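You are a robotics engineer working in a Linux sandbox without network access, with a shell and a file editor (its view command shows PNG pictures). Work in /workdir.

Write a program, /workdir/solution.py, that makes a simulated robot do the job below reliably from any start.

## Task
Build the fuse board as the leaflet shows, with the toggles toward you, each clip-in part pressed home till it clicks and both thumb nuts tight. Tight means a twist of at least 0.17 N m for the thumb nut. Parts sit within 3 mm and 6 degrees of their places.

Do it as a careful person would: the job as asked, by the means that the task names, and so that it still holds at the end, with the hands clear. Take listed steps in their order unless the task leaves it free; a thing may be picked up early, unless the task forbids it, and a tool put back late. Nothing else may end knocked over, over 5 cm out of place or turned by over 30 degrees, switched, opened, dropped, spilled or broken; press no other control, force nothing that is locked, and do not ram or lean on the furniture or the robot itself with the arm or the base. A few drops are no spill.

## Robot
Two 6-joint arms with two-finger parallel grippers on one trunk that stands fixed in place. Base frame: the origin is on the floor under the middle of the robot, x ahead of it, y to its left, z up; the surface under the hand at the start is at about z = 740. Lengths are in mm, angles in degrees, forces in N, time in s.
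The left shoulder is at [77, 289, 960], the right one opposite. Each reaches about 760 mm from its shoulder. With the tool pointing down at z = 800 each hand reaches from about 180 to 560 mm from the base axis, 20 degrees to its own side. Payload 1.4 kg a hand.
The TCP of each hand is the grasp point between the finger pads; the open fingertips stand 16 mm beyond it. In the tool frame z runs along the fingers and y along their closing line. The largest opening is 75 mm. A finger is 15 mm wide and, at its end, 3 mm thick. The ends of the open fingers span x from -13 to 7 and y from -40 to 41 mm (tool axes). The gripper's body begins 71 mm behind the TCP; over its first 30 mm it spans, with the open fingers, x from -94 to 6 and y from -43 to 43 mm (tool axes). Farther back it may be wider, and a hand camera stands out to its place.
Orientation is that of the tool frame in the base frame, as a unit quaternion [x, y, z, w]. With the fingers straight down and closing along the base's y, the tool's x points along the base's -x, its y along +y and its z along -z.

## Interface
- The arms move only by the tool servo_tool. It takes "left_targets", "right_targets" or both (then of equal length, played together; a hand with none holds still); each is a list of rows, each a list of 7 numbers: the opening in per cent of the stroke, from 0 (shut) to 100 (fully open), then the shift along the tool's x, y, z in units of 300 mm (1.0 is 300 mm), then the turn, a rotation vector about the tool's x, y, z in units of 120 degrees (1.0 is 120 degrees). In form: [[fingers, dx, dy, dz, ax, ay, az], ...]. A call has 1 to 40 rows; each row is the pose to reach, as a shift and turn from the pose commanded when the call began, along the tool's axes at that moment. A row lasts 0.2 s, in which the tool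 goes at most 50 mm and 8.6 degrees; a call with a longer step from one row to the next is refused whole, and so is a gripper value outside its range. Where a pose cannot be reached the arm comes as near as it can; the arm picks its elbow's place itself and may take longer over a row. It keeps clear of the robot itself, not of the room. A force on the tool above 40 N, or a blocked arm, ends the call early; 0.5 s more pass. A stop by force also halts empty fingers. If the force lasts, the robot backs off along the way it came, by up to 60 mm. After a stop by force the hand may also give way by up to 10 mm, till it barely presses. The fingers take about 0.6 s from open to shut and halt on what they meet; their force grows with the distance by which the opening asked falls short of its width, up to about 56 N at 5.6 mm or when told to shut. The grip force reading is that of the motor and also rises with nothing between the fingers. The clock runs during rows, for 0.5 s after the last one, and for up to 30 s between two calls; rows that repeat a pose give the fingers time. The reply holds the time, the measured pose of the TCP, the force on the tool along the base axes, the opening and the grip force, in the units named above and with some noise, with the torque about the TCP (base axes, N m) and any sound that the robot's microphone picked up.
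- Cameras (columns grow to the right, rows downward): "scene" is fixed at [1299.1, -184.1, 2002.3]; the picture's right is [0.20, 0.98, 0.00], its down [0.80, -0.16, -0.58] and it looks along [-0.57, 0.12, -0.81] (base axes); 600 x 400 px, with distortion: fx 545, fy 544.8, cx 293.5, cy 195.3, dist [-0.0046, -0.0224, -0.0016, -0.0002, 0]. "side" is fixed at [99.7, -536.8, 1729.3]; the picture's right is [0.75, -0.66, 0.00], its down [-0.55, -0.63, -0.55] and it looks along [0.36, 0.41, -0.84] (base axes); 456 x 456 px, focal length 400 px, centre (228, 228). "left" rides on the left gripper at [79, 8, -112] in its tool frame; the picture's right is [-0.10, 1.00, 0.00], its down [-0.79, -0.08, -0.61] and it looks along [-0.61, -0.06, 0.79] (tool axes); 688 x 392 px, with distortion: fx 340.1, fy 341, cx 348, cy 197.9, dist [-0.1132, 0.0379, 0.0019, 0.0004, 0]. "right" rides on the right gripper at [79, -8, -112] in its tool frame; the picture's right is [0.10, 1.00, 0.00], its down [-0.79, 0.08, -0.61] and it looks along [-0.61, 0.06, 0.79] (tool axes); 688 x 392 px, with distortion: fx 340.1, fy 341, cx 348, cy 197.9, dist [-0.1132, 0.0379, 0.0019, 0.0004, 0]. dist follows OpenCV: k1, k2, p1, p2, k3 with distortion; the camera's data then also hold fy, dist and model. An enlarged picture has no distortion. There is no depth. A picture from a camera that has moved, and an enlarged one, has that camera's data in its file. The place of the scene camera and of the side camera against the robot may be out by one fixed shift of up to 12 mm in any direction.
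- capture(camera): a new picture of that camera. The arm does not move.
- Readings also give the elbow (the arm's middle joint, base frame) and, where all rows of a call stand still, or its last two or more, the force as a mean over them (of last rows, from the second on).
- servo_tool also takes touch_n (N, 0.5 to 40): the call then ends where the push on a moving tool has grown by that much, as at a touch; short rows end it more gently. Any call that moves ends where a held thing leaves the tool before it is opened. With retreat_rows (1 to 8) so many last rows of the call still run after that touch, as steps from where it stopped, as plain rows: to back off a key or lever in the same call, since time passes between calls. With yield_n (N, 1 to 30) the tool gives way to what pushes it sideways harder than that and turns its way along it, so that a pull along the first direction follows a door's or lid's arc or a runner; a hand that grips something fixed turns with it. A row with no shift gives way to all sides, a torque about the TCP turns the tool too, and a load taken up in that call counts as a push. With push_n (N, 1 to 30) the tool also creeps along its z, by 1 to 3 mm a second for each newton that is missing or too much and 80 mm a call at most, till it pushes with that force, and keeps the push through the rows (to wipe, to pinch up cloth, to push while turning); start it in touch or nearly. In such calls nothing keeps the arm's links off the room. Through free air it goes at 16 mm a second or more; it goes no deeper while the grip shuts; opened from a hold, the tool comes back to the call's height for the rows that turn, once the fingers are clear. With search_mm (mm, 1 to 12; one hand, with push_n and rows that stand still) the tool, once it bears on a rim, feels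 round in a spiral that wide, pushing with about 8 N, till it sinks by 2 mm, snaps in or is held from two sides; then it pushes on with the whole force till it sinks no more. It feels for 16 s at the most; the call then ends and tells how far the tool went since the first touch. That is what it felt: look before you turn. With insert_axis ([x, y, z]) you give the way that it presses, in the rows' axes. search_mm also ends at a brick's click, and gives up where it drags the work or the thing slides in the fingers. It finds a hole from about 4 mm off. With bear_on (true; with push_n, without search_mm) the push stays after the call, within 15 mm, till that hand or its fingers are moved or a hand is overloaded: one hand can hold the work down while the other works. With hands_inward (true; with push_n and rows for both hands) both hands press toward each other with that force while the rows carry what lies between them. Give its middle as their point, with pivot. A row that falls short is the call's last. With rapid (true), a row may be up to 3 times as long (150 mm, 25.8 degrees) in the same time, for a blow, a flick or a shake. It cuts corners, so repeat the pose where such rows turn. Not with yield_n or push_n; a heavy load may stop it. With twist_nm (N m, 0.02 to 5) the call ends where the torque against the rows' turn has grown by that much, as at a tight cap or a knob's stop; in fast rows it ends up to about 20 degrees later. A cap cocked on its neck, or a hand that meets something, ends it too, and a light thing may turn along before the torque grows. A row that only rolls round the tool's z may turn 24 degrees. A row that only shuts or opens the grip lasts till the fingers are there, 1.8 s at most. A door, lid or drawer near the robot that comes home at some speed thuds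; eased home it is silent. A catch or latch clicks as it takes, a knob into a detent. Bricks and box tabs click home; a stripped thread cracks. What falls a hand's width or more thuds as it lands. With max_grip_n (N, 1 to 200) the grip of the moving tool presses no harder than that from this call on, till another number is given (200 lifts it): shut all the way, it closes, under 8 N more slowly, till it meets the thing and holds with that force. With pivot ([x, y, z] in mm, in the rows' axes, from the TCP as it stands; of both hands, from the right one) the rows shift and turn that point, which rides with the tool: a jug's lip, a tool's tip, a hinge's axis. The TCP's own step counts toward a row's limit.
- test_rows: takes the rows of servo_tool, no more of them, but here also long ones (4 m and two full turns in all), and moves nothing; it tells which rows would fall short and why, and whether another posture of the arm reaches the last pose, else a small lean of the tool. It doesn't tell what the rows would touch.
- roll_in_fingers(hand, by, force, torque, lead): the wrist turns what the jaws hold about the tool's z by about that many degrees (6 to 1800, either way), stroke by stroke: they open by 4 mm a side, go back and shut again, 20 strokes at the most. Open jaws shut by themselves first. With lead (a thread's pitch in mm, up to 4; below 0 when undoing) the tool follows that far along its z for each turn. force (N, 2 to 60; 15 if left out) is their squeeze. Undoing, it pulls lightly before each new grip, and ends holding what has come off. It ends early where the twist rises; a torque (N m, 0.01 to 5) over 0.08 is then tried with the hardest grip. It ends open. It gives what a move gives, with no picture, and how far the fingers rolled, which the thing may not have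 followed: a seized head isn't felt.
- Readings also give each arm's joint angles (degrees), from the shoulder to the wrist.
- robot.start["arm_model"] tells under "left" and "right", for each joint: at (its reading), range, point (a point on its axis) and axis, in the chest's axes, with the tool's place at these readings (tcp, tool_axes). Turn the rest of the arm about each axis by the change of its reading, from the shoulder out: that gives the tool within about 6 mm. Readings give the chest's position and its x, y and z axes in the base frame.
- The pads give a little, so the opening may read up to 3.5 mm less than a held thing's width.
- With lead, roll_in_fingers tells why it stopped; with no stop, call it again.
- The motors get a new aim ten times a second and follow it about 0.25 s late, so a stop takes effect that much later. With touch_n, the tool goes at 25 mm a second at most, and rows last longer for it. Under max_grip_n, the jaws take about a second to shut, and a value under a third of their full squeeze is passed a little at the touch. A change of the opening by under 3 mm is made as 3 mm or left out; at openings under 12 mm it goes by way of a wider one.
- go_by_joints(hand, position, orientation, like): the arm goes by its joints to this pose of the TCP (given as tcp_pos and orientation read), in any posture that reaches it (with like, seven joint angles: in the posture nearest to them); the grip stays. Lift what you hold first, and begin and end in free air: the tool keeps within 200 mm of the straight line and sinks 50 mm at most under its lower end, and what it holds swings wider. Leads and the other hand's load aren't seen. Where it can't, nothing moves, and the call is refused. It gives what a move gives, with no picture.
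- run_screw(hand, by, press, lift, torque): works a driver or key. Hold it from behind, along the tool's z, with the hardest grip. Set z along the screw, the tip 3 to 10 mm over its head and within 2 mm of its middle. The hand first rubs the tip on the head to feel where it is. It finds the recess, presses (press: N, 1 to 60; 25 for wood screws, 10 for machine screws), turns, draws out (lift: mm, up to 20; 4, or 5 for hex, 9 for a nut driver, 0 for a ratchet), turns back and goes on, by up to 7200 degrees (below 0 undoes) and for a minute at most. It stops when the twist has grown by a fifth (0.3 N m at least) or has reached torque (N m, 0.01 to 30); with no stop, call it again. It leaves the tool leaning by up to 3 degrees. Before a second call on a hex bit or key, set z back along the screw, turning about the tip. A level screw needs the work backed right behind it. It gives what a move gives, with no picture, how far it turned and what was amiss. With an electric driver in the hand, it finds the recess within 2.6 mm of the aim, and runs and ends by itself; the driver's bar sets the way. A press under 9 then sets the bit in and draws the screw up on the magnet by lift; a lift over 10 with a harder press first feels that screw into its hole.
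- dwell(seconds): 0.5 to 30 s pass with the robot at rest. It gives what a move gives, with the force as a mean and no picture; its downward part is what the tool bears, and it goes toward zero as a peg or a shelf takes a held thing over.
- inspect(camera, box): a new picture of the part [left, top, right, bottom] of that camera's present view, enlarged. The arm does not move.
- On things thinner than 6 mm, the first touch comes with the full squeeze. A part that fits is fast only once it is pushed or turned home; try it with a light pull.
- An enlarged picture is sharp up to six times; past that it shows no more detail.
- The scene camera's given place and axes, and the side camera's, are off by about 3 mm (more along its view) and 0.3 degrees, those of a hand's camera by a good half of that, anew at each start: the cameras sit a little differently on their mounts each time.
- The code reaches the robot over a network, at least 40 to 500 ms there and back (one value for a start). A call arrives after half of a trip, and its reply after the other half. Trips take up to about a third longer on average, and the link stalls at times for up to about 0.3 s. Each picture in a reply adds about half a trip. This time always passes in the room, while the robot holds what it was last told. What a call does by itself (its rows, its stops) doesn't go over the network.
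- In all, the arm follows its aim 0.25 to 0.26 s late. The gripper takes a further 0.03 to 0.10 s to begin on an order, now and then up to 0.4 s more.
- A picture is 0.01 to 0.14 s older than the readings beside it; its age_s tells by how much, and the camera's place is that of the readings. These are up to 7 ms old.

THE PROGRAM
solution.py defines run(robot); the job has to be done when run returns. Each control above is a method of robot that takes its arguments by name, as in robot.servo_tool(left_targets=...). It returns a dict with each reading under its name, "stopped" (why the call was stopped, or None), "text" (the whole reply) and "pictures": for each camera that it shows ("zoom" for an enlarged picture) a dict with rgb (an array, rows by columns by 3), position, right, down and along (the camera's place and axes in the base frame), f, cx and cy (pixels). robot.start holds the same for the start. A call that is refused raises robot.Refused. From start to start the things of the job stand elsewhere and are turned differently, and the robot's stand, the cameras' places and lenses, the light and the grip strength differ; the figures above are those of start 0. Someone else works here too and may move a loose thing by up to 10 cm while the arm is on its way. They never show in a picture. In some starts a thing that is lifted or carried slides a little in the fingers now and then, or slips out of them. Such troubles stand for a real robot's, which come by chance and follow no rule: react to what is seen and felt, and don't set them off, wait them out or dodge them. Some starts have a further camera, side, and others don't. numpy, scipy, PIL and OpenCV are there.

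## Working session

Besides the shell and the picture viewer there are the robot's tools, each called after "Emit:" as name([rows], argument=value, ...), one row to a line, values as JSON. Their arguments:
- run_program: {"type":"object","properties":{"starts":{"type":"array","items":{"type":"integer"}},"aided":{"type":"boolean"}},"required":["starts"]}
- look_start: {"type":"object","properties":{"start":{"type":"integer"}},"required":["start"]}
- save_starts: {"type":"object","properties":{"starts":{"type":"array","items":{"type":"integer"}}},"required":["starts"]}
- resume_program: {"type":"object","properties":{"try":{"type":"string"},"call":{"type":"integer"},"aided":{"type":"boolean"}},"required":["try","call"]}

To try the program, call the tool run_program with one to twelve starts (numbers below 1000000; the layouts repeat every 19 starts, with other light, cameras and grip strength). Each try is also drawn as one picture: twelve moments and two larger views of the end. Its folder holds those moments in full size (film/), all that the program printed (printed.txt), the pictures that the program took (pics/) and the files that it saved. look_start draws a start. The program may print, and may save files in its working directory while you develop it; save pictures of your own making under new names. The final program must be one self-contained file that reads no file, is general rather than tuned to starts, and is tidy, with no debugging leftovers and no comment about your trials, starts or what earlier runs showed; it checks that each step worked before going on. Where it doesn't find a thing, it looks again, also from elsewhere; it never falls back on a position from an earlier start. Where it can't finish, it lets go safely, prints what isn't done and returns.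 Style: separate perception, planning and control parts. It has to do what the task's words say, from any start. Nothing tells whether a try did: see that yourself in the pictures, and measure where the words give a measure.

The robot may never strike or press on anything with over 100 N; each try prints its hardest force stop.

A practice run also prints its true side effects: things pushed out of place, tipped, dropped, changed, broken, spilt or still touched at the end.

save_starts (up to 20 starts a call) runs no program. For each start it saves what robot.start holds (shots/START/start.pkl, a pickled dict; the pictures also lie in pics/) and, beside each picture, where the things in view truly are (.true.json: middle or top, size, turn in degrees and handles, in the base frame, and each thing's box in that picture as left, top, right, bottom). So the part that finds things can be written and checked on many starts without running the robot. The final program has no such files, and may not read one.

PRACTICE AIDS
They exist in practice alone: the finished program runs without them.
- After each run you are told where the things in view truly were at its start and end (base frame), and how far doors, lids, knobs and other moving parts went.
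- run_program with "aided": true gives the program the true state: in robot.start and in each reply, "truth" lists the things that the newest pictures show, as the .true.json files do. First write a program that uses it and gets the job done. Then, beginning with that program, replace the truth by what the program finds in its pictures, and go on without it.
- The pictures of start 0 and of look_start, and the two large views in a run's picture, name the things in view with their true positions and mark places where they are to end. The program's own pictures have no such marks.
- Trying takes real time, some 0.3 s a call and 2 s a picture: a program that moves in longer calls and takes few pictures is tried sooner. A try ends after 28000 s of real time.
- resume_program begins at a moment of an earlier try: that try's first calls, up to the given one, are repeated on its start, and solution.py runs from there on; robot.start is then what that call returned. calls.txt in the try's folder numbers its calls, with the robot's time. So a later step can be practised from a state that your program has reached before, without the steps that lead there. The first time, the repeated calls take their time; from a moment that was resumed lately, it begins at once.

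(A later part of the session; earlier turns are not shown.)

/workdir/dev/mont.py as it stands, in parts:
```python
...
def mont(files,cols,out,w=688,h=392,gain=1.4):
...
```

```bash
cd /workdir && cat dev/params.py dev/tools.py
```

```text
WOOD,WHITE,DARK,STEEL,BRASS,SLATE,GREY,CLEAR,RED,BLUE,GREEN,ORANGE,PURPLE,YELLOW=range(14)
PALETTE=np.array([(1.1,.92,.7),(1.45,1.5,1.55),(.25,.25,.27),(.9,.92,.98),(1.05,.7,.2),(.45,.48,.55),(.9,.93,1.),(.95,1.,1.05),(1.2,.2,.2),(.2,.45,1.15),(.2,.75,.35),(1.55,.7,.15),(.65,.35,1.),(1.5,1.2,.15)],np.float32)

def ring(paint,x,y,prof,n=14):
    out=[]
    for k in range(n):
        a=np.array([k,k+1])*2*np.pi/n
        out.append(Solid(paint,*[[(x+r*np.cos(t),y+r*np.sin(t),z) for r,z in prof] for t in a]))
    return out
def cone(paint,x,y,r0,r1,z0,z1,n=20):
    a=np.arange(n)*2*np.pi/n
    return Solid(paint,*[np.c_[x+r*np.cos(a),y+r*np.sin(a),0*a+z] for r,z in ((r0,z0),(r1,z1))])
def frame_walls(paint,x,y,hx,hy,t,z0,z1):
    return [box(paint,(x-hx,x+hx),sorted((y+s*hy,y+s*(hy-t))),(z0,z1)) for s in (-1,1)]+[box(paint,sorted((x+s*hx,x+s*(hx-t))),(y-hy,y+hy),(z0,z1)) for s in (-1,1)]
BOARD0=dict(w0=0,wx=152,wy=108,wz=12,bx=135,by=94.8,bz=17,rx=131,ry=91,rt=2,rz=22.7,railx=108.3,raily=17.5,railc=0,railz=24.55,railt=2.3,blx0=101.3,blx1=108.8,bly=16,blz=30.5,
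 hx=60,hy=68,hri=10.7,hrc=11.9,hzc=20.8,hro=14.9,hz=22.75,hd=11,sxn=-46,sxp=50,sy=-72,shx=43.55,shy=10.5,st=2.8,sz=20.75,px=112,py=64,px2=-112,py2=-64,pr=8.1,pz=62.3,pr2=6.8,pz2=63.7,sr=2.9,stz=76.5,scx=143.1,scy=99.1,scr=4.5,scz=12.6)
def board(p):
    g=type('o',(),p)
    S=[box(WOOD,g.wx,g.wy,(g.w0,g.wz)),box(WHITE,g.bx,g.by,(g.wz,g.bz))]+frame_walls(WHITE,0,0,g.rx,g.ry,g.rt,g.bz,g.rz)
    S+=[box(STEEL,g.railx,(g.railc-g.raily,g.railc+g.raily),(g.railz-g.railt,g.railz))]
    for s in (-1,1):
        S+=[box(WHITE,sorted((s*g.blx0,s*g.blx1)),(g.railc-g.bly,g.railc+g.bly),(g.bz,g.blz))]
        S+=frame_walls(BLUE if s<0 else GREEN,g.sxn if s<0 else g.sxp,g.sy,g.shx,g.shy,g.st,g.bz,g.sz)
        c=(g.px,g.py) if s>0 else (g.px2,g.py2)
        S+=[disc(WHITE,*c,g.pr,(g.bz,g.pz)),cone(WHITE,*c,g.pr,g.pr2,g.pz,g.pz2),disc(STEEL,*c,g.sr,(g.pz,g.stz),12)]
        S+=[disc(STEEL,s*g.scx,t*g.scy,g.scr,(g.wz,g.scz),12) for t in (-1,1)]
    for k in (-1,0,1):
        S+=ring(WHITE,k*g.hx,g.hy,[(g.hri,g.bz),(g.hro,g.bz),(g.hro,g.hz),(g.hrc,g.hz),(g.hri,g.hzc)])+[disc(DARK,k*g.hx,g.hy,g.hd,(g.bz,g.bz+.1))]
    return Shape(S)
def on_side(S):
    return S
MOD0=dict(w=8.9,L=42,slot=17.8,ch=2.4,fz=6,tp=1.5,sh=43.5,ny=22.5,nz=65.3,tw=7.95,ty0=-20.5,ty1=-.9,lw=6,ly0=-17,ly1=-6.2,ly2=-17.9,ly3=-14,lz=72.6,scy=33,scr=3.6,hw=4,hz0=17,hz1=27)
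def feet(paint,g,Lb):
    out=[]
    for s in (-1,1):
        rect=lambda w,a,b,z:[(-w,s*a,z),(w,s*a,z),(w,s*b,z),(-w,s*b,z)]
        wm=g.w-g.tp*(1-g.ch/g.fz);Lm=g.L-(g.L-Lb)*(1-g.ch/g.fz)
        out+=[Solid(paint,rect(g.w-g.tp,g.slot+g.ch,Lb,0),rect(wm,g.slot,Lm,g.ch)),Solid(paint,rect(wm,g.slot,Lm,g.ch),rect(g.w,g.slot,g.L,g.fz))]
    return out
def module(p,col=ORANGE,poles=1):
    g=type('o',(),p)
    S=[box(WHITE,g.w,g.L,(g.fz,g.sh)),box(WHITE,g.w,g.ny,(g.sh,g.nz)),box(col,g.tw,(g.ty0,g.ty1),(g.nz,g.nz+.2)),prism(col,[(g.ly0,g.nz),(g.ly1,g.nz),(g.ly3,g.lz),(g.ly2,g.lz-1.5)],0,-g.lw,g.lw)]+feet(WHITE,g,g.L)
    for s in (-1,1):
        for x in ((0,) if poles==1 else (-9,9)):
            S+=[disc(DARK,x,s*g.scy,g.scr,(g.sh,g.sh+.1),14),disc(STEEL,x,s*g.scy,g.scr*.74,(g.sh,g.sh+.2),14),box(DARK,(x-g.hw,x+g.hw),sorted((s*g.L,s*(g.L+.1))),(g.hz0,g.hz1))]
    return Shape(S)
STOP0=dict(w=4.9,L=24,slot=17.8,ch=2.4,fz=6,h=36,tp=1,Lb=24)
def stop(p):
    g=type('o',(),p)
    return Shape([box(SLATE,g.w,g.L,(g.fz,g.h))]+feet(SLATE,g,g.Lb))
BAR0=dict(L=40,w=7,h=15,bl=36,bw=4.5,bh=23,pitch=9.7,hw=1.8,h0=17,h1=21,sr=2.5,sh=24)
def bar(p,col=GREEN):
    g=type('o',(),p)
    S=[box(col,g.L,g.w,(0,g.h)),box(BRASS,g.bl,g.bw,(g.h,g.bh))]
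    for k in range(-3,4): S+=[box(DARK,(k*g.pitch-g.hw,k*g.pitch+g.hw),g.bw+.1,(g.h0,g.h1)),disc(STEEL,k*g.pitch,0,g.sr,(g.bh,g.sh),8)]
    return Shape(S)
GROM0=dict(r0=10,z0=6,r=14,z=16,r1=10.3,z1=19,r2=7,z2=22,r3=4,z3=25)
def grommet(p):
    g=type('o',(),p)
    return Shape([disc(DARK,0,0,g.r0,(0,g.z0)),disc(DARK,0,0,g.r,(g.z0,g.z)),disc(DARK,0,0,g.r1,(g.z,g.z1)),disc(DARK,0,0,g.r2,(g.z1,g.z2)),disc(DARK,0,0,g.r3,(g.z2,g.z3))])
NUT0=dict(r=12,h=12,rh=3)
def nut(p):
    g=type('o',(),p)
    return Shape([disc(BRASS,0,0,g.r,(0,g.h)),disc(DARK,0,0,g.rh,(-.1,g.h+.1),12)])
HOOD0=dict(x=135,y=95,h=50,t=2.5,wx=91,wy0=-23.5,wy1=23.5,hx0=-50,hx1=50,hy0=50,hy1=62,hy2=-62,hy3=-50,hz=64,px=112.4,py=64.3,pr=4.5)
def hood(p):
    g=type('o',(),p);z=(g.h-g.t,g.h)
    S=frame_walls(WHITE,0,0,g.x,g.y,2.5,0,g.h)+[box(WHITE,g.x,(g.wy1,g.y),z),box(WHITE,g.x,(-g.y,g.wy0),z),box(WHITE,(g.wx,g.x),g.y,z),box(WHITE,(-g.x,-g.wx),g.y,z)]
    S+=[box(GREY,(g.hx0,g.hx1),(g.hy0,g.hy1),(g.h,g.hz)),box(GREY,(g.hx0,g.hx1),(g.hy2,g.hy3),(g.h,g.hz))]+[disc(DARK,s*g.px,s*g.py,g.pr,(g.h,g.h+.1),14) for s in (-1,1)]
    return Shape(S)
COVER0=dict(x=95,y=27,h=22)
def cover(p):
    g=type('o',(),p)
    return Shape([box(CLEAR,g.x,g.y,(0,g.h))])
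import pickle,json,sys,time,glob
for _f in ('src/10_geometry.py','dev/params.py','src/30_vision.py'): exec(open('/workdir/'+_f).read())
np.set_printoptions(precision=2,suppress=True,linewidth=200)
sys.path.insert(0,'/workdir/dev');from mont import mont
def load(path):
    p=json.load(open(path+'.json'));p={k:(np.array(v) if isinstance(v,list) else v) for k,v in p.items()};p['rgb']=cv2.imread(path+'.png')[...,::-1].copy();return p
def draw(view,outs,scale=2,gain=1.4,crop=False):
    im=cv2.resize(np.clip(view.raw[...,::-1]*gain,0,255).astype('u1'),None,fx=scale,fy=scale,interpolation=cv2.INTER_CUBIC)
    for o in outs:
        for p,w in zip(o.pixels,o.weights): cv2.circle(im,tuple(np.round(((p+.5)*scale-.5)*16).astype(int)),14,(0,0,255) if w==1 else (255,0,255),-1,cv2.LINE_AA,4)
    if crop:
        P=np.vstack([o.pixels for o in outs])*scale;a=np.maximum(P.min(0)-20,0).astype(int);b=(P.max(0)+20).astype(int);im=im[a[1]:b[1],a[0]:b[0]]
    return im
def em(J,off,st,w,prior,x0,sigmas):
    x=np.zeros(J.shape[1])
    for s in sigmas:
        d=off-(J@x)[:,None];k=st*np.exp(-.5*(d/s)**2);t=k.sum(1);W=w*t/(t+.15)/s**2*.3
        r=(k*d).sum(1)/(t+1e-9)
        x=x+np.linalg.solve((J.T*W)@J+np.diag(prior),J.T@(W*r)-prior*(x+x0))
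    return x,np.sum(w*t)/w.sum(),(J.T*W)@J
def coarse(view,shape,T,sig,blur,reach=14,n=4000,others=()):
    o=Outline(view,shape,T,others,count=300);piv=T@shift(shape.middle);J=o.motion(T,piv)
    R=o.responses(reach,blur);R=R**2/(R**2+.15**2)*o.weights[:,None]
    rng=np.random.default_rng(0);xs=rng.normal(size=(n,6))*sig
    for it in range(5):
        idx=np.clip(np.round(xs@J.T/blur).astype(int)+reach,0,2*reach);sc=R[np.arange(len(J)),idx].sum(1)
        best=xs[np.argsort(-sc)[:40]];xs=np.vstack([best,np.repeat(best,30,0)+rng.normal(size=(1200,6))*np.array(sig)*.35*.7**it])
    return piv@twist(best[0])@inverse(piv)@T
def refine(view,shape,T,sig,steps=((2,8),(1,6),(1,4)),others=()):
    for blur,reach in steps:
        o=Outline(view,shape,T,others);piv=T@shift(shape.middle);J=o.motion(T,piv)
        x,sc,H=em(J,*o.candidates(reach,blur),o.weights,1/np.array(sig,float)**2,np.zeros(6),np.geomspace(reach*blur/2.5,blur*.8,10))
        T=piv@twist(x)@inverse(piv)@T
    return T,sc
def bundle(build,p,views,Ts,free,steps,sig=(20,20,20,3,3,3),count=900,psig=3.):
    for blur,reach in steps:
        shape=build(p);dV=[(build({**p,k:p[k]+.01}).corners-shape.corners)/.01 for k in free]
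        Js,offs,sts,ws=[],[],[],[];n=len(free)
        for i,(v,T) in enumerate(zip(views,Ts)):
            o=Outline(v,shape,T,count=count);Jp=o.motion(T,T);e=shape.ends[o.edge]
            J=np.zeros((len(Jp),n+6*len(views)));J[:,n+6*i:n+6*i+6]=Jp
            for k,d in enumerate(dV): J[:,k]=np.sum(Jp[:,:3]*(d[e[:,0]]*(1-o.share[:,None])+d[e[:,1]]*o.share[:,None]),1)
            a,b=o.candidates(reach,blur);Js.append(J);offs.append(a);sts.append(b);ws.append(o.weights)
        prior=1/np.r_[np.full(n,psig),np.tile(sig,len(views))]**2
        x,sc,H=em(np.vstack(Js),np.vstack(offs),np.vstack(sts),np.concatenate(ws),prior,0,np.geomspace(reach*blur/2.5,blur*.9,12))
        p={**p,**{k:p[k]+x[i] for i,k in enumerate(free)}};Ts=[T@twist(x[n+6*i:n+6*i+6]) for i,T in enumerate(Ts)]
    sd=np.sqrt(np.diag(np.linalg.inv(H+np.diag(prior))))
    print('score %.2f'%sc,' '.join('%s=%.2f(%.2f)'%(k,p[k],sd[i]) for i,k in enumerate(free)))
    return p,Ts
```

```bash
cd /workdir && cat dev/fitboard.py dev/fitparts.py dev/mont.py dev/fric.py; ls runs/006_start1 runs/006_start1/pics | head -70; cat runs/006_start1/printed.txt | head -50
```

```text
exec(open('/workdir/dev/tools.py').read())
names=['004_start0/pics/001_zoom','004_start0/pics/004_zoom','004_start0/pics/010_left','004_start0/pics/011_zoom','004_start0/pics/016_left','004_start0/pics/088_right','004_start0/pics/089_zoom','003_start0/pics/002_left','003_start0/pics/004_left','003_start0/pics/010_left','003_start0/pics/018_left','002_start0/pics/009_zoom']
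F=sorted(f[14:-4] for f in glob.glob('/workdir/runs/005_start0/pics/*.png') if '/000_' not in f)

names+=F[:10]+F[11:19]
views=[View(load('/workdir/runs/'+n)) for n in names]
B=board(BOARD0);T0=pose(rot_z(-89.7),(483,-5,743));Ts=[]
for n,v in zip(names,views):
    if 'zoom' in n and Ts and norm(v.frame[:3,3]-views[len(Ts)-1].frame[:3,3])<3: T=Ts[-1];T=v.frame@inverse(views[len(Ts)-1].frame)@T
    else: T=coarse(v,B,T0,[8,8,8,1.5,1.5,1.5],4);T=coarse(v,B,T,[3,3,3,.7,.7,.7],2)
    T,sc=refine(v,B,T,[10,10,10,3,3,3]);Ts.append(T)
p=BOARD0
free=[k for k in p if k not in('bx','bz','hd','railt','rt','sr')]
for it in range(2):
    p,Ts=bundle(board,p,views,Ts,free,[(1,4)]*3,psig=.3)
pickle.dump((p,Ts,names),open('/workdir/dev/board.pkl','wb'))
B=board(p)

mont([draw(views[i],[Outline(views[i],B,Ts[i],count=1200)]) for i in (0,19,27,29)],2,'/workdir/dev/a.png',1000,570,1)
exec(open('/workdir/dev/tools.py').read())
def rests(shape,kind):
    Rs=[np.eye(3)] if kind=='up' else [rot_y(90),rot_y(-90)] if kind=='y' else [rot_x(90)]
    out=[]
    for R in Rs:
        P=shape.corners@R.T;c=(P.min(0)+P.max(0))/2;out.append(pose(R,(-c[0],-c[1],-P[:,2].min())))
    return out
def find(v,shape,xy,kind,yaws,off):
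    best=None
    for r in rests(shape,kind):
        for y in yaws:
            T=pose(rot_z(y),np.r_[xy,740]+off)@r
            b=max(2,int(v.f/300*1.3)) if v.frame[2,3]<1300 else 2
            T=coarse(v,shape,T,[5,5,5,2,2,2],2*b,n=3000);T=coarse(v,shape,T,[1.5,1.5,1.5,1,1,1],b,n=1500);T,sc=refine(v,shape,T,[3,3,3,2,2,2],steps=((2,8),(2,5)))
            if best is None or sc>best[0]: best=(sc,T)
    return best[1]
A='004_start0/pics/';B='005_start0/pics/';oR=np.array([3,14,8]);oL=np.array([2,0,0]);o0=np.zeros(3)
Q=lambda y:[y,y+90,y+180,y+270]
jobs={'brk':(module,MOD0,['L','ch'],[(A+'063_zoom',(446,-208),'up',[-77],oR),(A+'068_zoom',(446,-208),'up',[-77],oR),(B+'068_zoom',(506,-345),'up',[-84],oR),(A+'016_left',(446,-208),'up',[-77],oL)]),
'sw':(lambda p:module(p,BLUE,2),{**MOD0,'w':17.9,'tw':16.9,'lw':15},['L','ty0','ty1','ly0','ly1','ly2','ly3','lz','tw','lw'],[(A+'083_zoom',(370,-521),'y',Q(-96),oR),(B+'063_zoom',(704,-395),'y',Q(148),oR),('002_start0/pics/011_zoom',(370,-521),'y',Q(-96),oR)]),
'stop':(stop,STOP0,['L'],[(A+'073_zoom',(532,-199),'y',Q(172),oR),(A+'073_zoom',(600,-248),'y',Q(-64),oR),(B+'073_zoom',(532,-199),'y',Q(172),oR),(B+'053_zoom',(532,-199),'y',Q(172),oR)]),
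'bar':(bar,BAR0,['L'],[(A+'053_zoom',(338,-160),'x',Q(-74),oR),(A+'058_zoom',(338,-160),'x',Q(-74),oR),(A+'068_zoom',(338,-160),'x',Q(-74),oR)]),
'grom':(grommet,GROM0,['r','r0','z0'],[(A+'022_zoom',(357,4),'up',[0],oL),(A+'001_zoom',(357,4),'up',[0],o0)]),
'nut':(nut,NUT0,['r'],[(A+'027_zoom',(359.6,286.6),'up',[0],oL),(A+'036_zoom',(359.6,286.6),'up',[0],oL)]),
'hood':(hood,HOOD0,['x','t'],[(A+'003_zoom',(681,383),'up',[-62],o0),(A+'006_zoom',(681,383),'up',[-62],o0),(B+'033_left',(681,383),'up',[-62],oL),('002_start0/pics/010_zoom',(681,383),'up',[-62],oL)]),
}
ims=[]
for k in sys.argv[1:]:
    build,p,fixed,L=jobs[k];sh=build(p)
    views=[View(load('/workdir/runs/'+l[0])) for l in L]
    Ts=[find(v,sh,*l[1:]) for v,l in zip(views,L)]
    free=[q for q in p if q not in fixed]
    for st in ([(2,10)]*3,[(1.5,6)]*3,[(1,5)]*3): p,Ts=bundle(build,p,views,Ts,free,st,psig=1,sig=(3,3,3,1,1,1)) if st[0][0]==1 or not sys.stdout.write('') else 0
    sh=build(p)
    for T in Ts: print('  ',apply(T,sh.middle))
    ims+=[draw(v,[Outline(v,sh,T,count=500)],crop=True) for v,T in zip(views,Ts)][:2]
mont(ims,4,'/workdir/dev/a.png',480,400,1)
import cv2,sys,numpy as np
def mont(files,cols,out,w=688,h=392,gain=1.4):
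    ims=[]
    for f in files:
        im=cv2.imread(f) if isinstance(f,str) else f
        k=min(w/im.shape[1],h/im.shape[0]);im=cv2.resize(im,None,fx=k,fy=k,interpolation=cv2.INTER_AREA if k<1 else cv2.INTER_CUBIC)
        c=np.zeros((h,w,3),np.uint8);c[:im.shape[0],:im.shape[1]]=np.clip(im[:h,:w]*float(gain),0,255)
        if isinstance(f,str): cv2.putText(c,f.split('/')[-1][:-4],(3,12),0,.45,(0,255,255),1)
        ims.append(c)
    while len(ims)%cols: ims.append(np.zeros((h,w,3),np.uint8))
    cv2.imwrite(out,np.vstack([np.hstack(ims[i:i+cols]) for i in range(0,len(ims),cols)]))
if __name__=='__main__':
    mont(sys.argv[2:],int(sys.argv[1]),'/workdir/dev/a.png')
exec(open('dev/kin.py').read());exec(open('dev/base.py').read())
np.set_printoptions(precision=2,suppress=True,linewidth=220)
def jac(h,q):
    T=fk(h,q);return np.array([np.r_[diff(T,fk(h,q+d*1e-3))]/1e-3 for d in np.eye(6)]).T
L=pickle.load(open('runs/005_start0/log.pkl','rb'))
G=[e for e in L if e[0] in('go','dwell')][-91:]
prev=None;E=[];TAU=[]
for k,e in enumerate(G):
    h=e[1];qc=ik(h,e[2]);q=joints(e[3],h);J=jac(h,q)
    F=np.array(e[3].get(h+'_mean force',e[3][h+'_ft_force']));M=np.array(e[3][h+'_wrist_torque'])
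    tau=J[:3].T@F*180/np.pi/1000+J[3:].T@M
    if prev is not None and (k<22 or 46<k<62): print(e[0][0],'dq',q-prev,'err',qc-q,'tau',tau)
    prev=q;E.append(qc-q);TAU.append(tau)
E=np.array(E);TAU=np.array(TAU)
for a,b in ((0,45),(46,91)):
  for j in range(6): print(j,np.polyfit(E[a:b,j],TAU[a:b,j],1),np.corrcoef(E[a:b,j],TAU[a:b,j])[0,1].round(2),np.percentile(E[a:b,j],[0,10,50,90,100]))
runs/006_start1:
calls.txt
film
film.png
log.pkl
pics
printed.txt
solution.py

runs/006_start1/pics:
000_left.json
000_left.png
000_right.json
000_right.png
000_scene.json
000_scene.png
000_side.json
000_side.png
001_zoom.json
001_zoom.png
002_zoom.json
002_zoom.png
003_zoom.json
003_zoom.png
008_zoom.json
008_zoom.png
011_left.json
011_left.png
013_left.json
013_left.png
016_left.json
016_left.png
018_left.json
018_left.png
021_left.json
021_left.png
023_left.json
023_left.png
026_left.json
026_left.png
028_left.json
028_left.png
031_left.json
031_left.png
033_left.json
033_left.png
036_left.json
036_left.png
038_left.json
038_left.png
041_left.json
041_left.png
043_left.json
043_left.png
047_right.json
047_right.png
050_right.json
050_right.png
052_right.json
052_right.png
055_right.json
055_right.png
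057_right.json
057_right.png
060_right.json
060_right.png
062_right.json
062_right.png
065_right.json
065_right.png
real 94.02864146232605
```

View /workdir/start0/pics/000_scene.png

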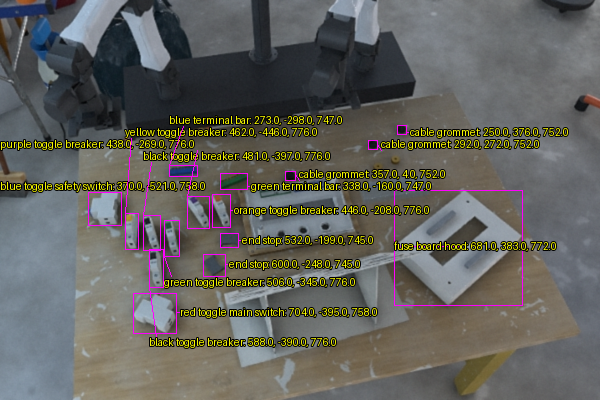

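```bash
cd /workdir && python3 - <<'E'
import sys;sys.path.insert(0,'dev')
from mont import mont
import cv2
ims=[cv2.imread(f'runs/006_start{s}/pics/008_zoom.png')[::-1,::-1].copy() for s in (1,2,10,18)]
print([i.shape for i in ims])
mont(ims,2,'dev/a.png',900,520,1.3)
E
```

```text
[(389, 688, 3), (389, 688, 3), (389, 688, 3), (389, 688, 3)]
```

View /workdir/dev/a.png

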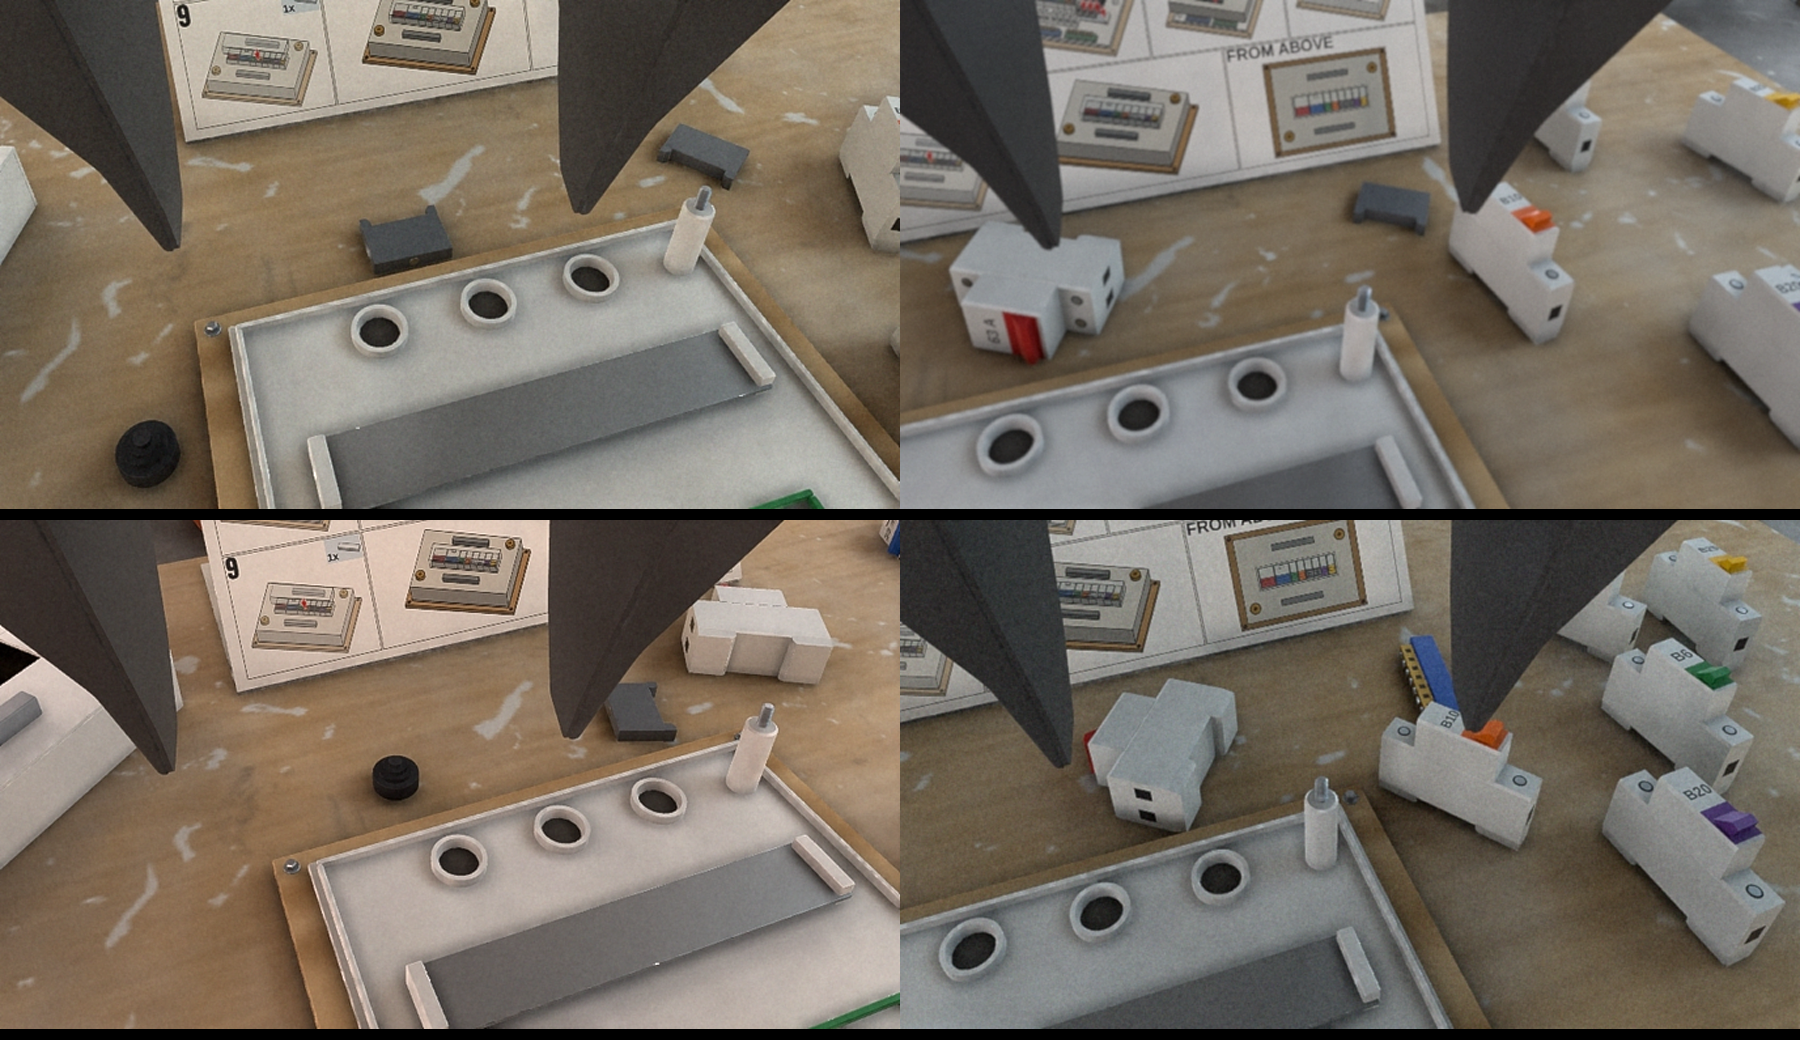

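```bash
cd /workdir && python3 - <<'E'
import sys;sys.path.insert(0,'dev')
from mont import mont
import cv2
ims=[cv2.imread(f'runs/006_start{s}/pics/008_zoom.png')[::-1,::-1].copy() for s in (1,2,10,18)]
c=[ims[0][0:70,270:400],ims[1][30:130,260:400],ims[2][0:80,290:420],ims[3][0:100,235:375]]
mont(c,2,'dev/a.png',700,450,1.3)
E
ls runs/002_start0/pics | head -30; cat shots/1/*/000_scene.true.json 2>/dev/null | head -50; ls shots/1
```

```text
000_left.json
000_left.png
000_right.json
000_right.png
000_scene.json
000_scene.png
000_side.json
000_side.png
001_zoom.json
001_zoom.png
002_zoom.json
002_zoom.png
003_zoom.json
003_zoom.png
004_zoom.json
004_zoom.png
005_zoom.json
005_zoom.png
006_zoom.json
006_zoom.png
007_zoom.json
007_zoom.png
008_zoom.json
008_zoom.png
009_zoom.json
009_zoom.png
010_zoom.json
010_zoom.png
011_zoom.json
011_zoom.png
{"time_s": 0.0, "things": [{"name": "fuse board hood", "centre": [686.0, 352.0, 772.0], "size": [270.0, 190.0, 64.0], "yaw": -112.0, "tilt": 0, "foot_top_z": [740.0, 804.0], "box": [227, 266, 317, 391]}, {"name": "red toggle main switch", "centre": [397.0, -534.0, 758.0], "size": [36.0, 84.0, 73.0], "yaw": 87.0, "tilt": 90, "foot_top_z": [740.0, 776.0], "box": [235, 78, 259, 96]}, {"name": "blue toggle safety switch", "centre": [514.0, -577.0, 758.0], "size": [36.0, 84.0, 73.0], "yaw": -135.0, "tilt": 90, "foot_top_z": [740.0, 776.0], "box": [201, 82, 227, 103]}, {"name": "green toggle breaker", "centre": [477.0, -399.0, 776.0], "size": [18.0, 84.0, 73.0], "yaw": -72.0, "tilt": 0, "foot_top_z": [740.0, 813.0], "box": [229, 101, 251, 125]}, {"name": "orange toggle breaker", "centre": [572.0, -317.0, 776.0], "size": [18.0, 84.0, 73.0], "yaw": -119.0, "tilt": 0, "foot_top_z": [740.0, 813.0], "box": [210, 124, 236, 142]}, {"name": "black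 toggle breaker", "centre": [426.0, -461.0, 776.0], "size": [18.0, 84.0, 73.0], "yaw": -100.0, "tilt": 0, "foot_top_z": [740.0, 813.0], "box": [235, 88, 259, 106]}, {"name": "black toggle breaker", "centre": [610.0, -412.0, 776.0], "size": [18.0, 84.0, 73.0], "yaw": -111.0, "tilt": 0, "foot_top_z": [740.0, 813.0], "box": [191, 110, 217, 129]}, {"name": "purple toggle breaker", "centre": [440.0, -245.0, 776.0], "size": [18.0, 84.0, 73.0], "yaw": -107.0, "tilt": 0, "foot_top_z": [740.0, 813.0], "box": [254, 125, 279, 145]}, {"name": "yellow toggle breaker", "centre": [632.0, -518.0, 776.0], "size": [18.0, 84.0, 73.0], "yaw": -55.0, "tilt": 0, "foot_top_z": [740.0, 813.0], "box": [180, 93, 200, 119]}, {"name": "end stop", "centre": [636.0, -240.0, 745.0], "size": [10.0, 48.0, 36.0], "yaw": -54.0, "tilt": 90, "foot_top_z": [740.0, 750.0], "box": [205, 153, 223, 168]}, {"name": "end stop", "centre": [622.0, -26.0, 745.0], "size": [10.0, 48.0, 36.0], "yaw": 179.0, "tilt": 90, "foot_top_z": [740.0, 750.0], "box": [232, 197, 249, 214]}, {"name": "blue terminal bar", "centre": [299.0, -307.0, 747.0], "size": [80.0, 14.0, 24.0], "yaw": -153.0, "tilt": 90, "foot_top_z": [740.0, 754.0], "box": [286, 110, 303, 126]}, {"name": "green terminal bar", "centre": [379.0, -340.0, 747.0], "size": [80.0, 14.0, 24.0], "yaw": -96.0, "tilt": 90, "foot_top_z": [740.0, 754.0], "box": [266, 111, 278, 129]}, {"name": "cable grommet", "centre": [338.0, 10.0, 752.0], "size": [28.0, 28.0, 25.0], "yaw": -111.0, "tilt": 0, "foot_top_z": [740.0, 765.0], "box": [324, 176, 332, 185]}, {"name": "cable grommet", "centre": [525.0, 131.0, 752.0], "size": [28.0, 28.0, 25.0], "yaw": -124.0, "tilt": 0, "foot_top_z": [740.0, 765.0], "box": [287, 226, 296, 237]}, {"name": "cable grommet", "centre": [306.0, 328.0, 752.0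], "size": [28.0, 28.0, 25.0], "yaw": 102.0, "tilt": 0, "foot_top_z": [740.0, 765.0], "box": [389, 251, 401, 263]}]}pics
start.pkl
```

View /workdir/dev/a.png

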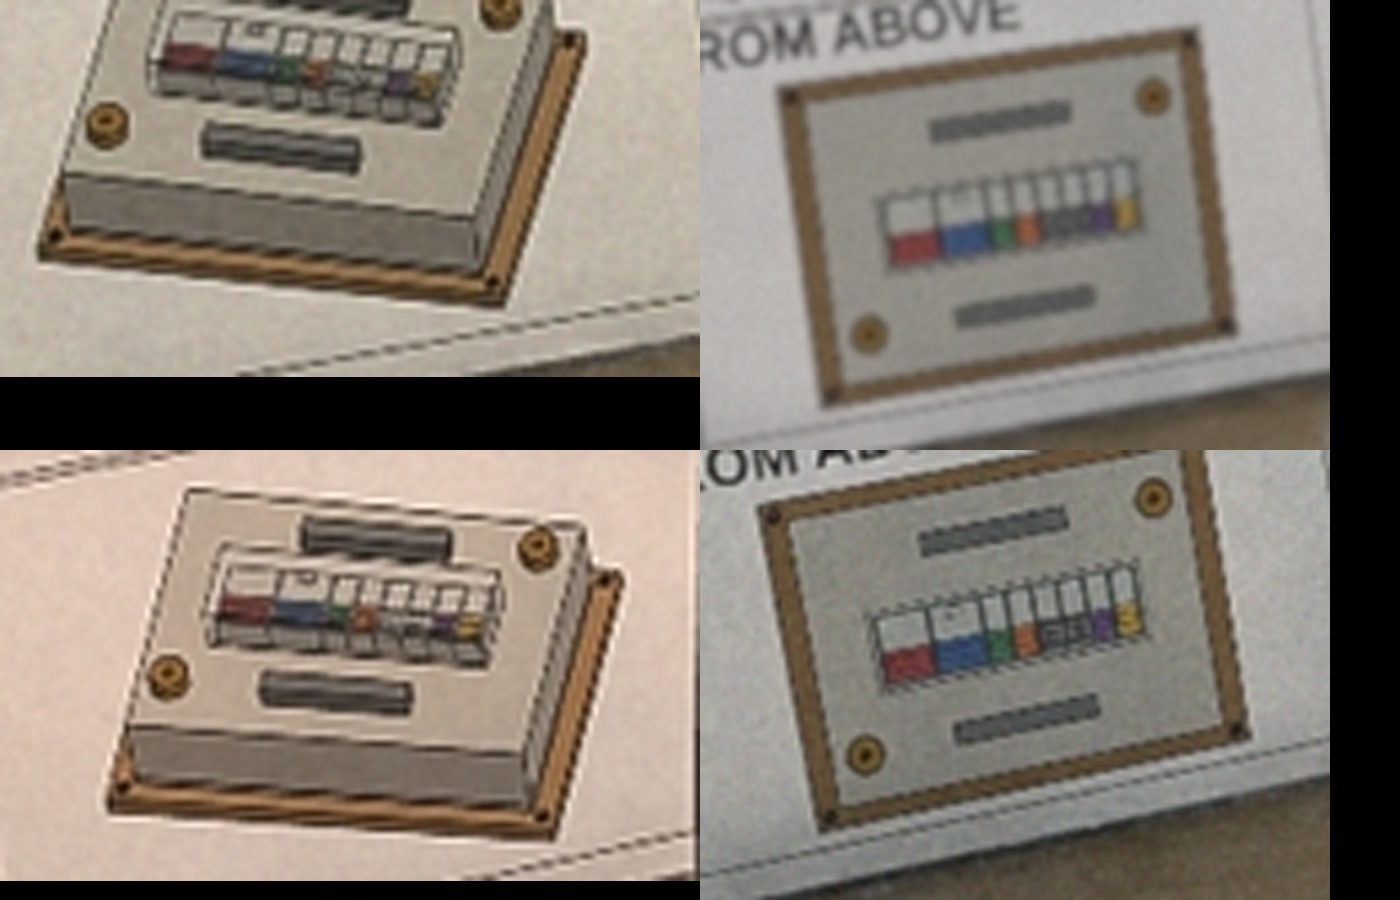

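```bash
cd /workdir && python3 dev/mont.py 3 runs/002_start0/pics/00[1-9]_zoom.png runs/002_start0/pics/01[01]_zoom.png; cat runs/002_start0/solution.py | head -40
```

```text
import numpy as np
def run(robot):
    print(list(robot.start['pictures']))
    r=robot.inspect(camera='side', box=[215,65,365,235]); print(r['text']); print({k:(v if k!='rgb' else v.shape) for k,v in r['pictures']['zoom'].items()})
    r=robot.inspect(camera='side', box=[220,70,300,150])
    r=robot.inspect(camera='side', box=[280,100,360,180])
    r=robot.inspect(camera='side', box=[215,120,295,200])
    r=robot.inspect(camera='side', box=[265,155,345,235])
    r=robot.inspect(camera='scene', box=[230,170,370,270]); print({k:(v if k!='rgb' else v.shape) for k,v in r['pictures']['zoom'].items()})
    r=robot.inspect(camera='scene', box=[80,150,250,340]); print({k:(v if k!='rgb' else v.shape) for k,v in r['pictures']['zoom'].items()})
    r=robot.inspect(camera='scene', box=[350,110,530,310])
    r=robot.inspect(camera='left', box=[150,100,400,250]); print({k:(v if k!='rgb' else v.shape) for k,v in r['pictures']['zoom'].items()})
    r=robot.inspect(camera='left', box=[400,40,680,300])
    r=robot.inspect(camera='right', box=[250,110,450,330])
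    print(r['text'])
```

View /workdir/dev/a.png

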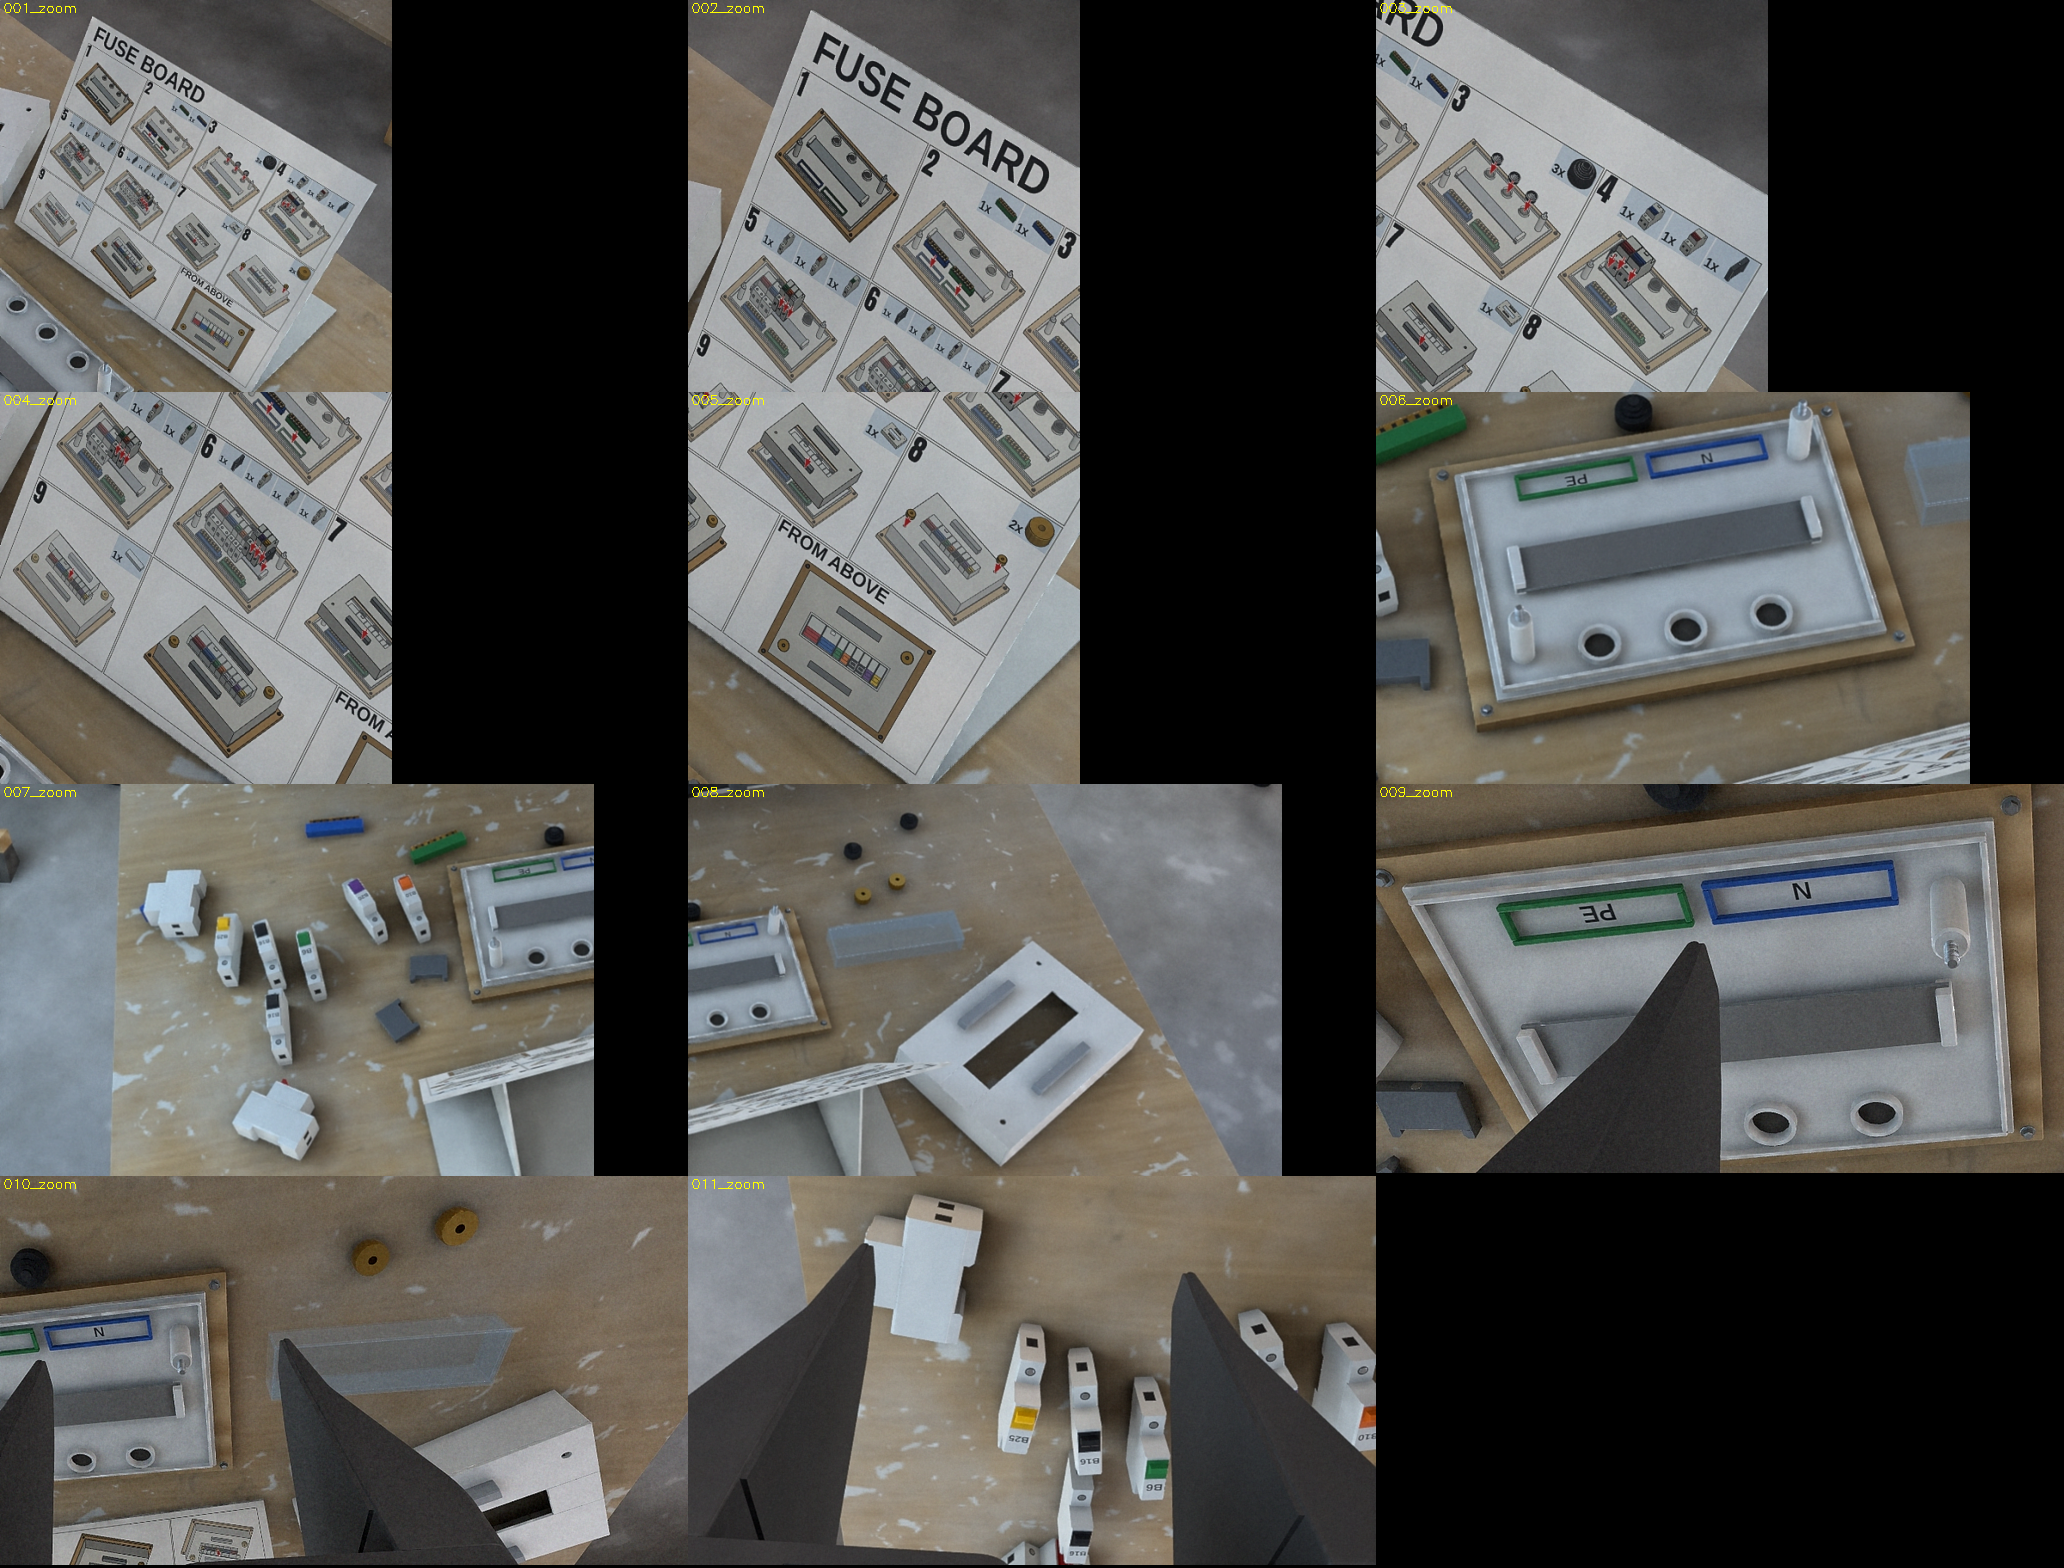

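```bash
cd /workdir && python3 dev/mont.py 3 runs/004_start0/pics/{002,005,027,032,036}_zoom.png runs/004_start0/pics/0{26,31,35}_left.png runs/004_start0/pics/022_zoom.png; ls runs/004_start0/pics | grep png | tr '\n' ' '; ls runs/005_start0/pics | grep png | tr '\n' ' '
```

```text
000_left.png 000_right.png 000_scene.png 000_side.png 001_zoom.png 002_zoom.png 003_zoom.png 004_zoom.png 005_zoom.png 006_zoom.png 010_left.png 011_zoom.png 016_left.png 017_zoom.png 022_zoom.png 027_zoom.png 032_zoom.png 036_zoom.png 041_zoom.png 043_zoom.png 046_zoom.png 047_left.png 053_zoom.png 058_zoom.png 063_zoom.png 068_zoom.png 073_zoom.png 078_zoom.png 083_zoom.png 088_right.png 089_zoom.png 000_left.png 000_right.png 000_scene.png 000_side.png 004_left.png 005_zoom.png 010_left.png 011_zoom.png 015_left.png 016_zoom.png 021_left.png 022_zoom.png 027_left.png 028_zoom.png 033_left.png 040_right.png 041_zoom.png 046_right.png 047_zoom.png 052_right.png 053_zoom.png 058_right.png 059_zoom.png 063_zoom.png 068_zoom.png 073_zoom.png [ WARN:0@0.058] global loadsave.cpp:275 findDecoder imread_('runs/004_start0/pics/026_left.png'): can't open/read file: check file path/integrity
Traceback (most recent call last):
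  File "/workdir/dev/mont.py", line 13, in <module>
    mont(sys.argv[2:],int(sys.argv[1]),'/workdir/dev/a.png')
    ~~~~^^^^^^^^^^^^^^^^^^^^^^^^^^^^^^^^^^^^^^^^^^^^^^^^^^^^
  File "/workdir/dev/mont.py", line 6, in mont
    k=min(w/im.shape[1],h/im.shape[0]);im=cv2.resize(im,None,fx=k,fy=k,interpolation=cv2.INTER_AREA if k<1 else cv2.INTER_CUBIC)
            ^^^^^^^^
AttributeError: 'NoneType' object has no attribute 'shape'
```

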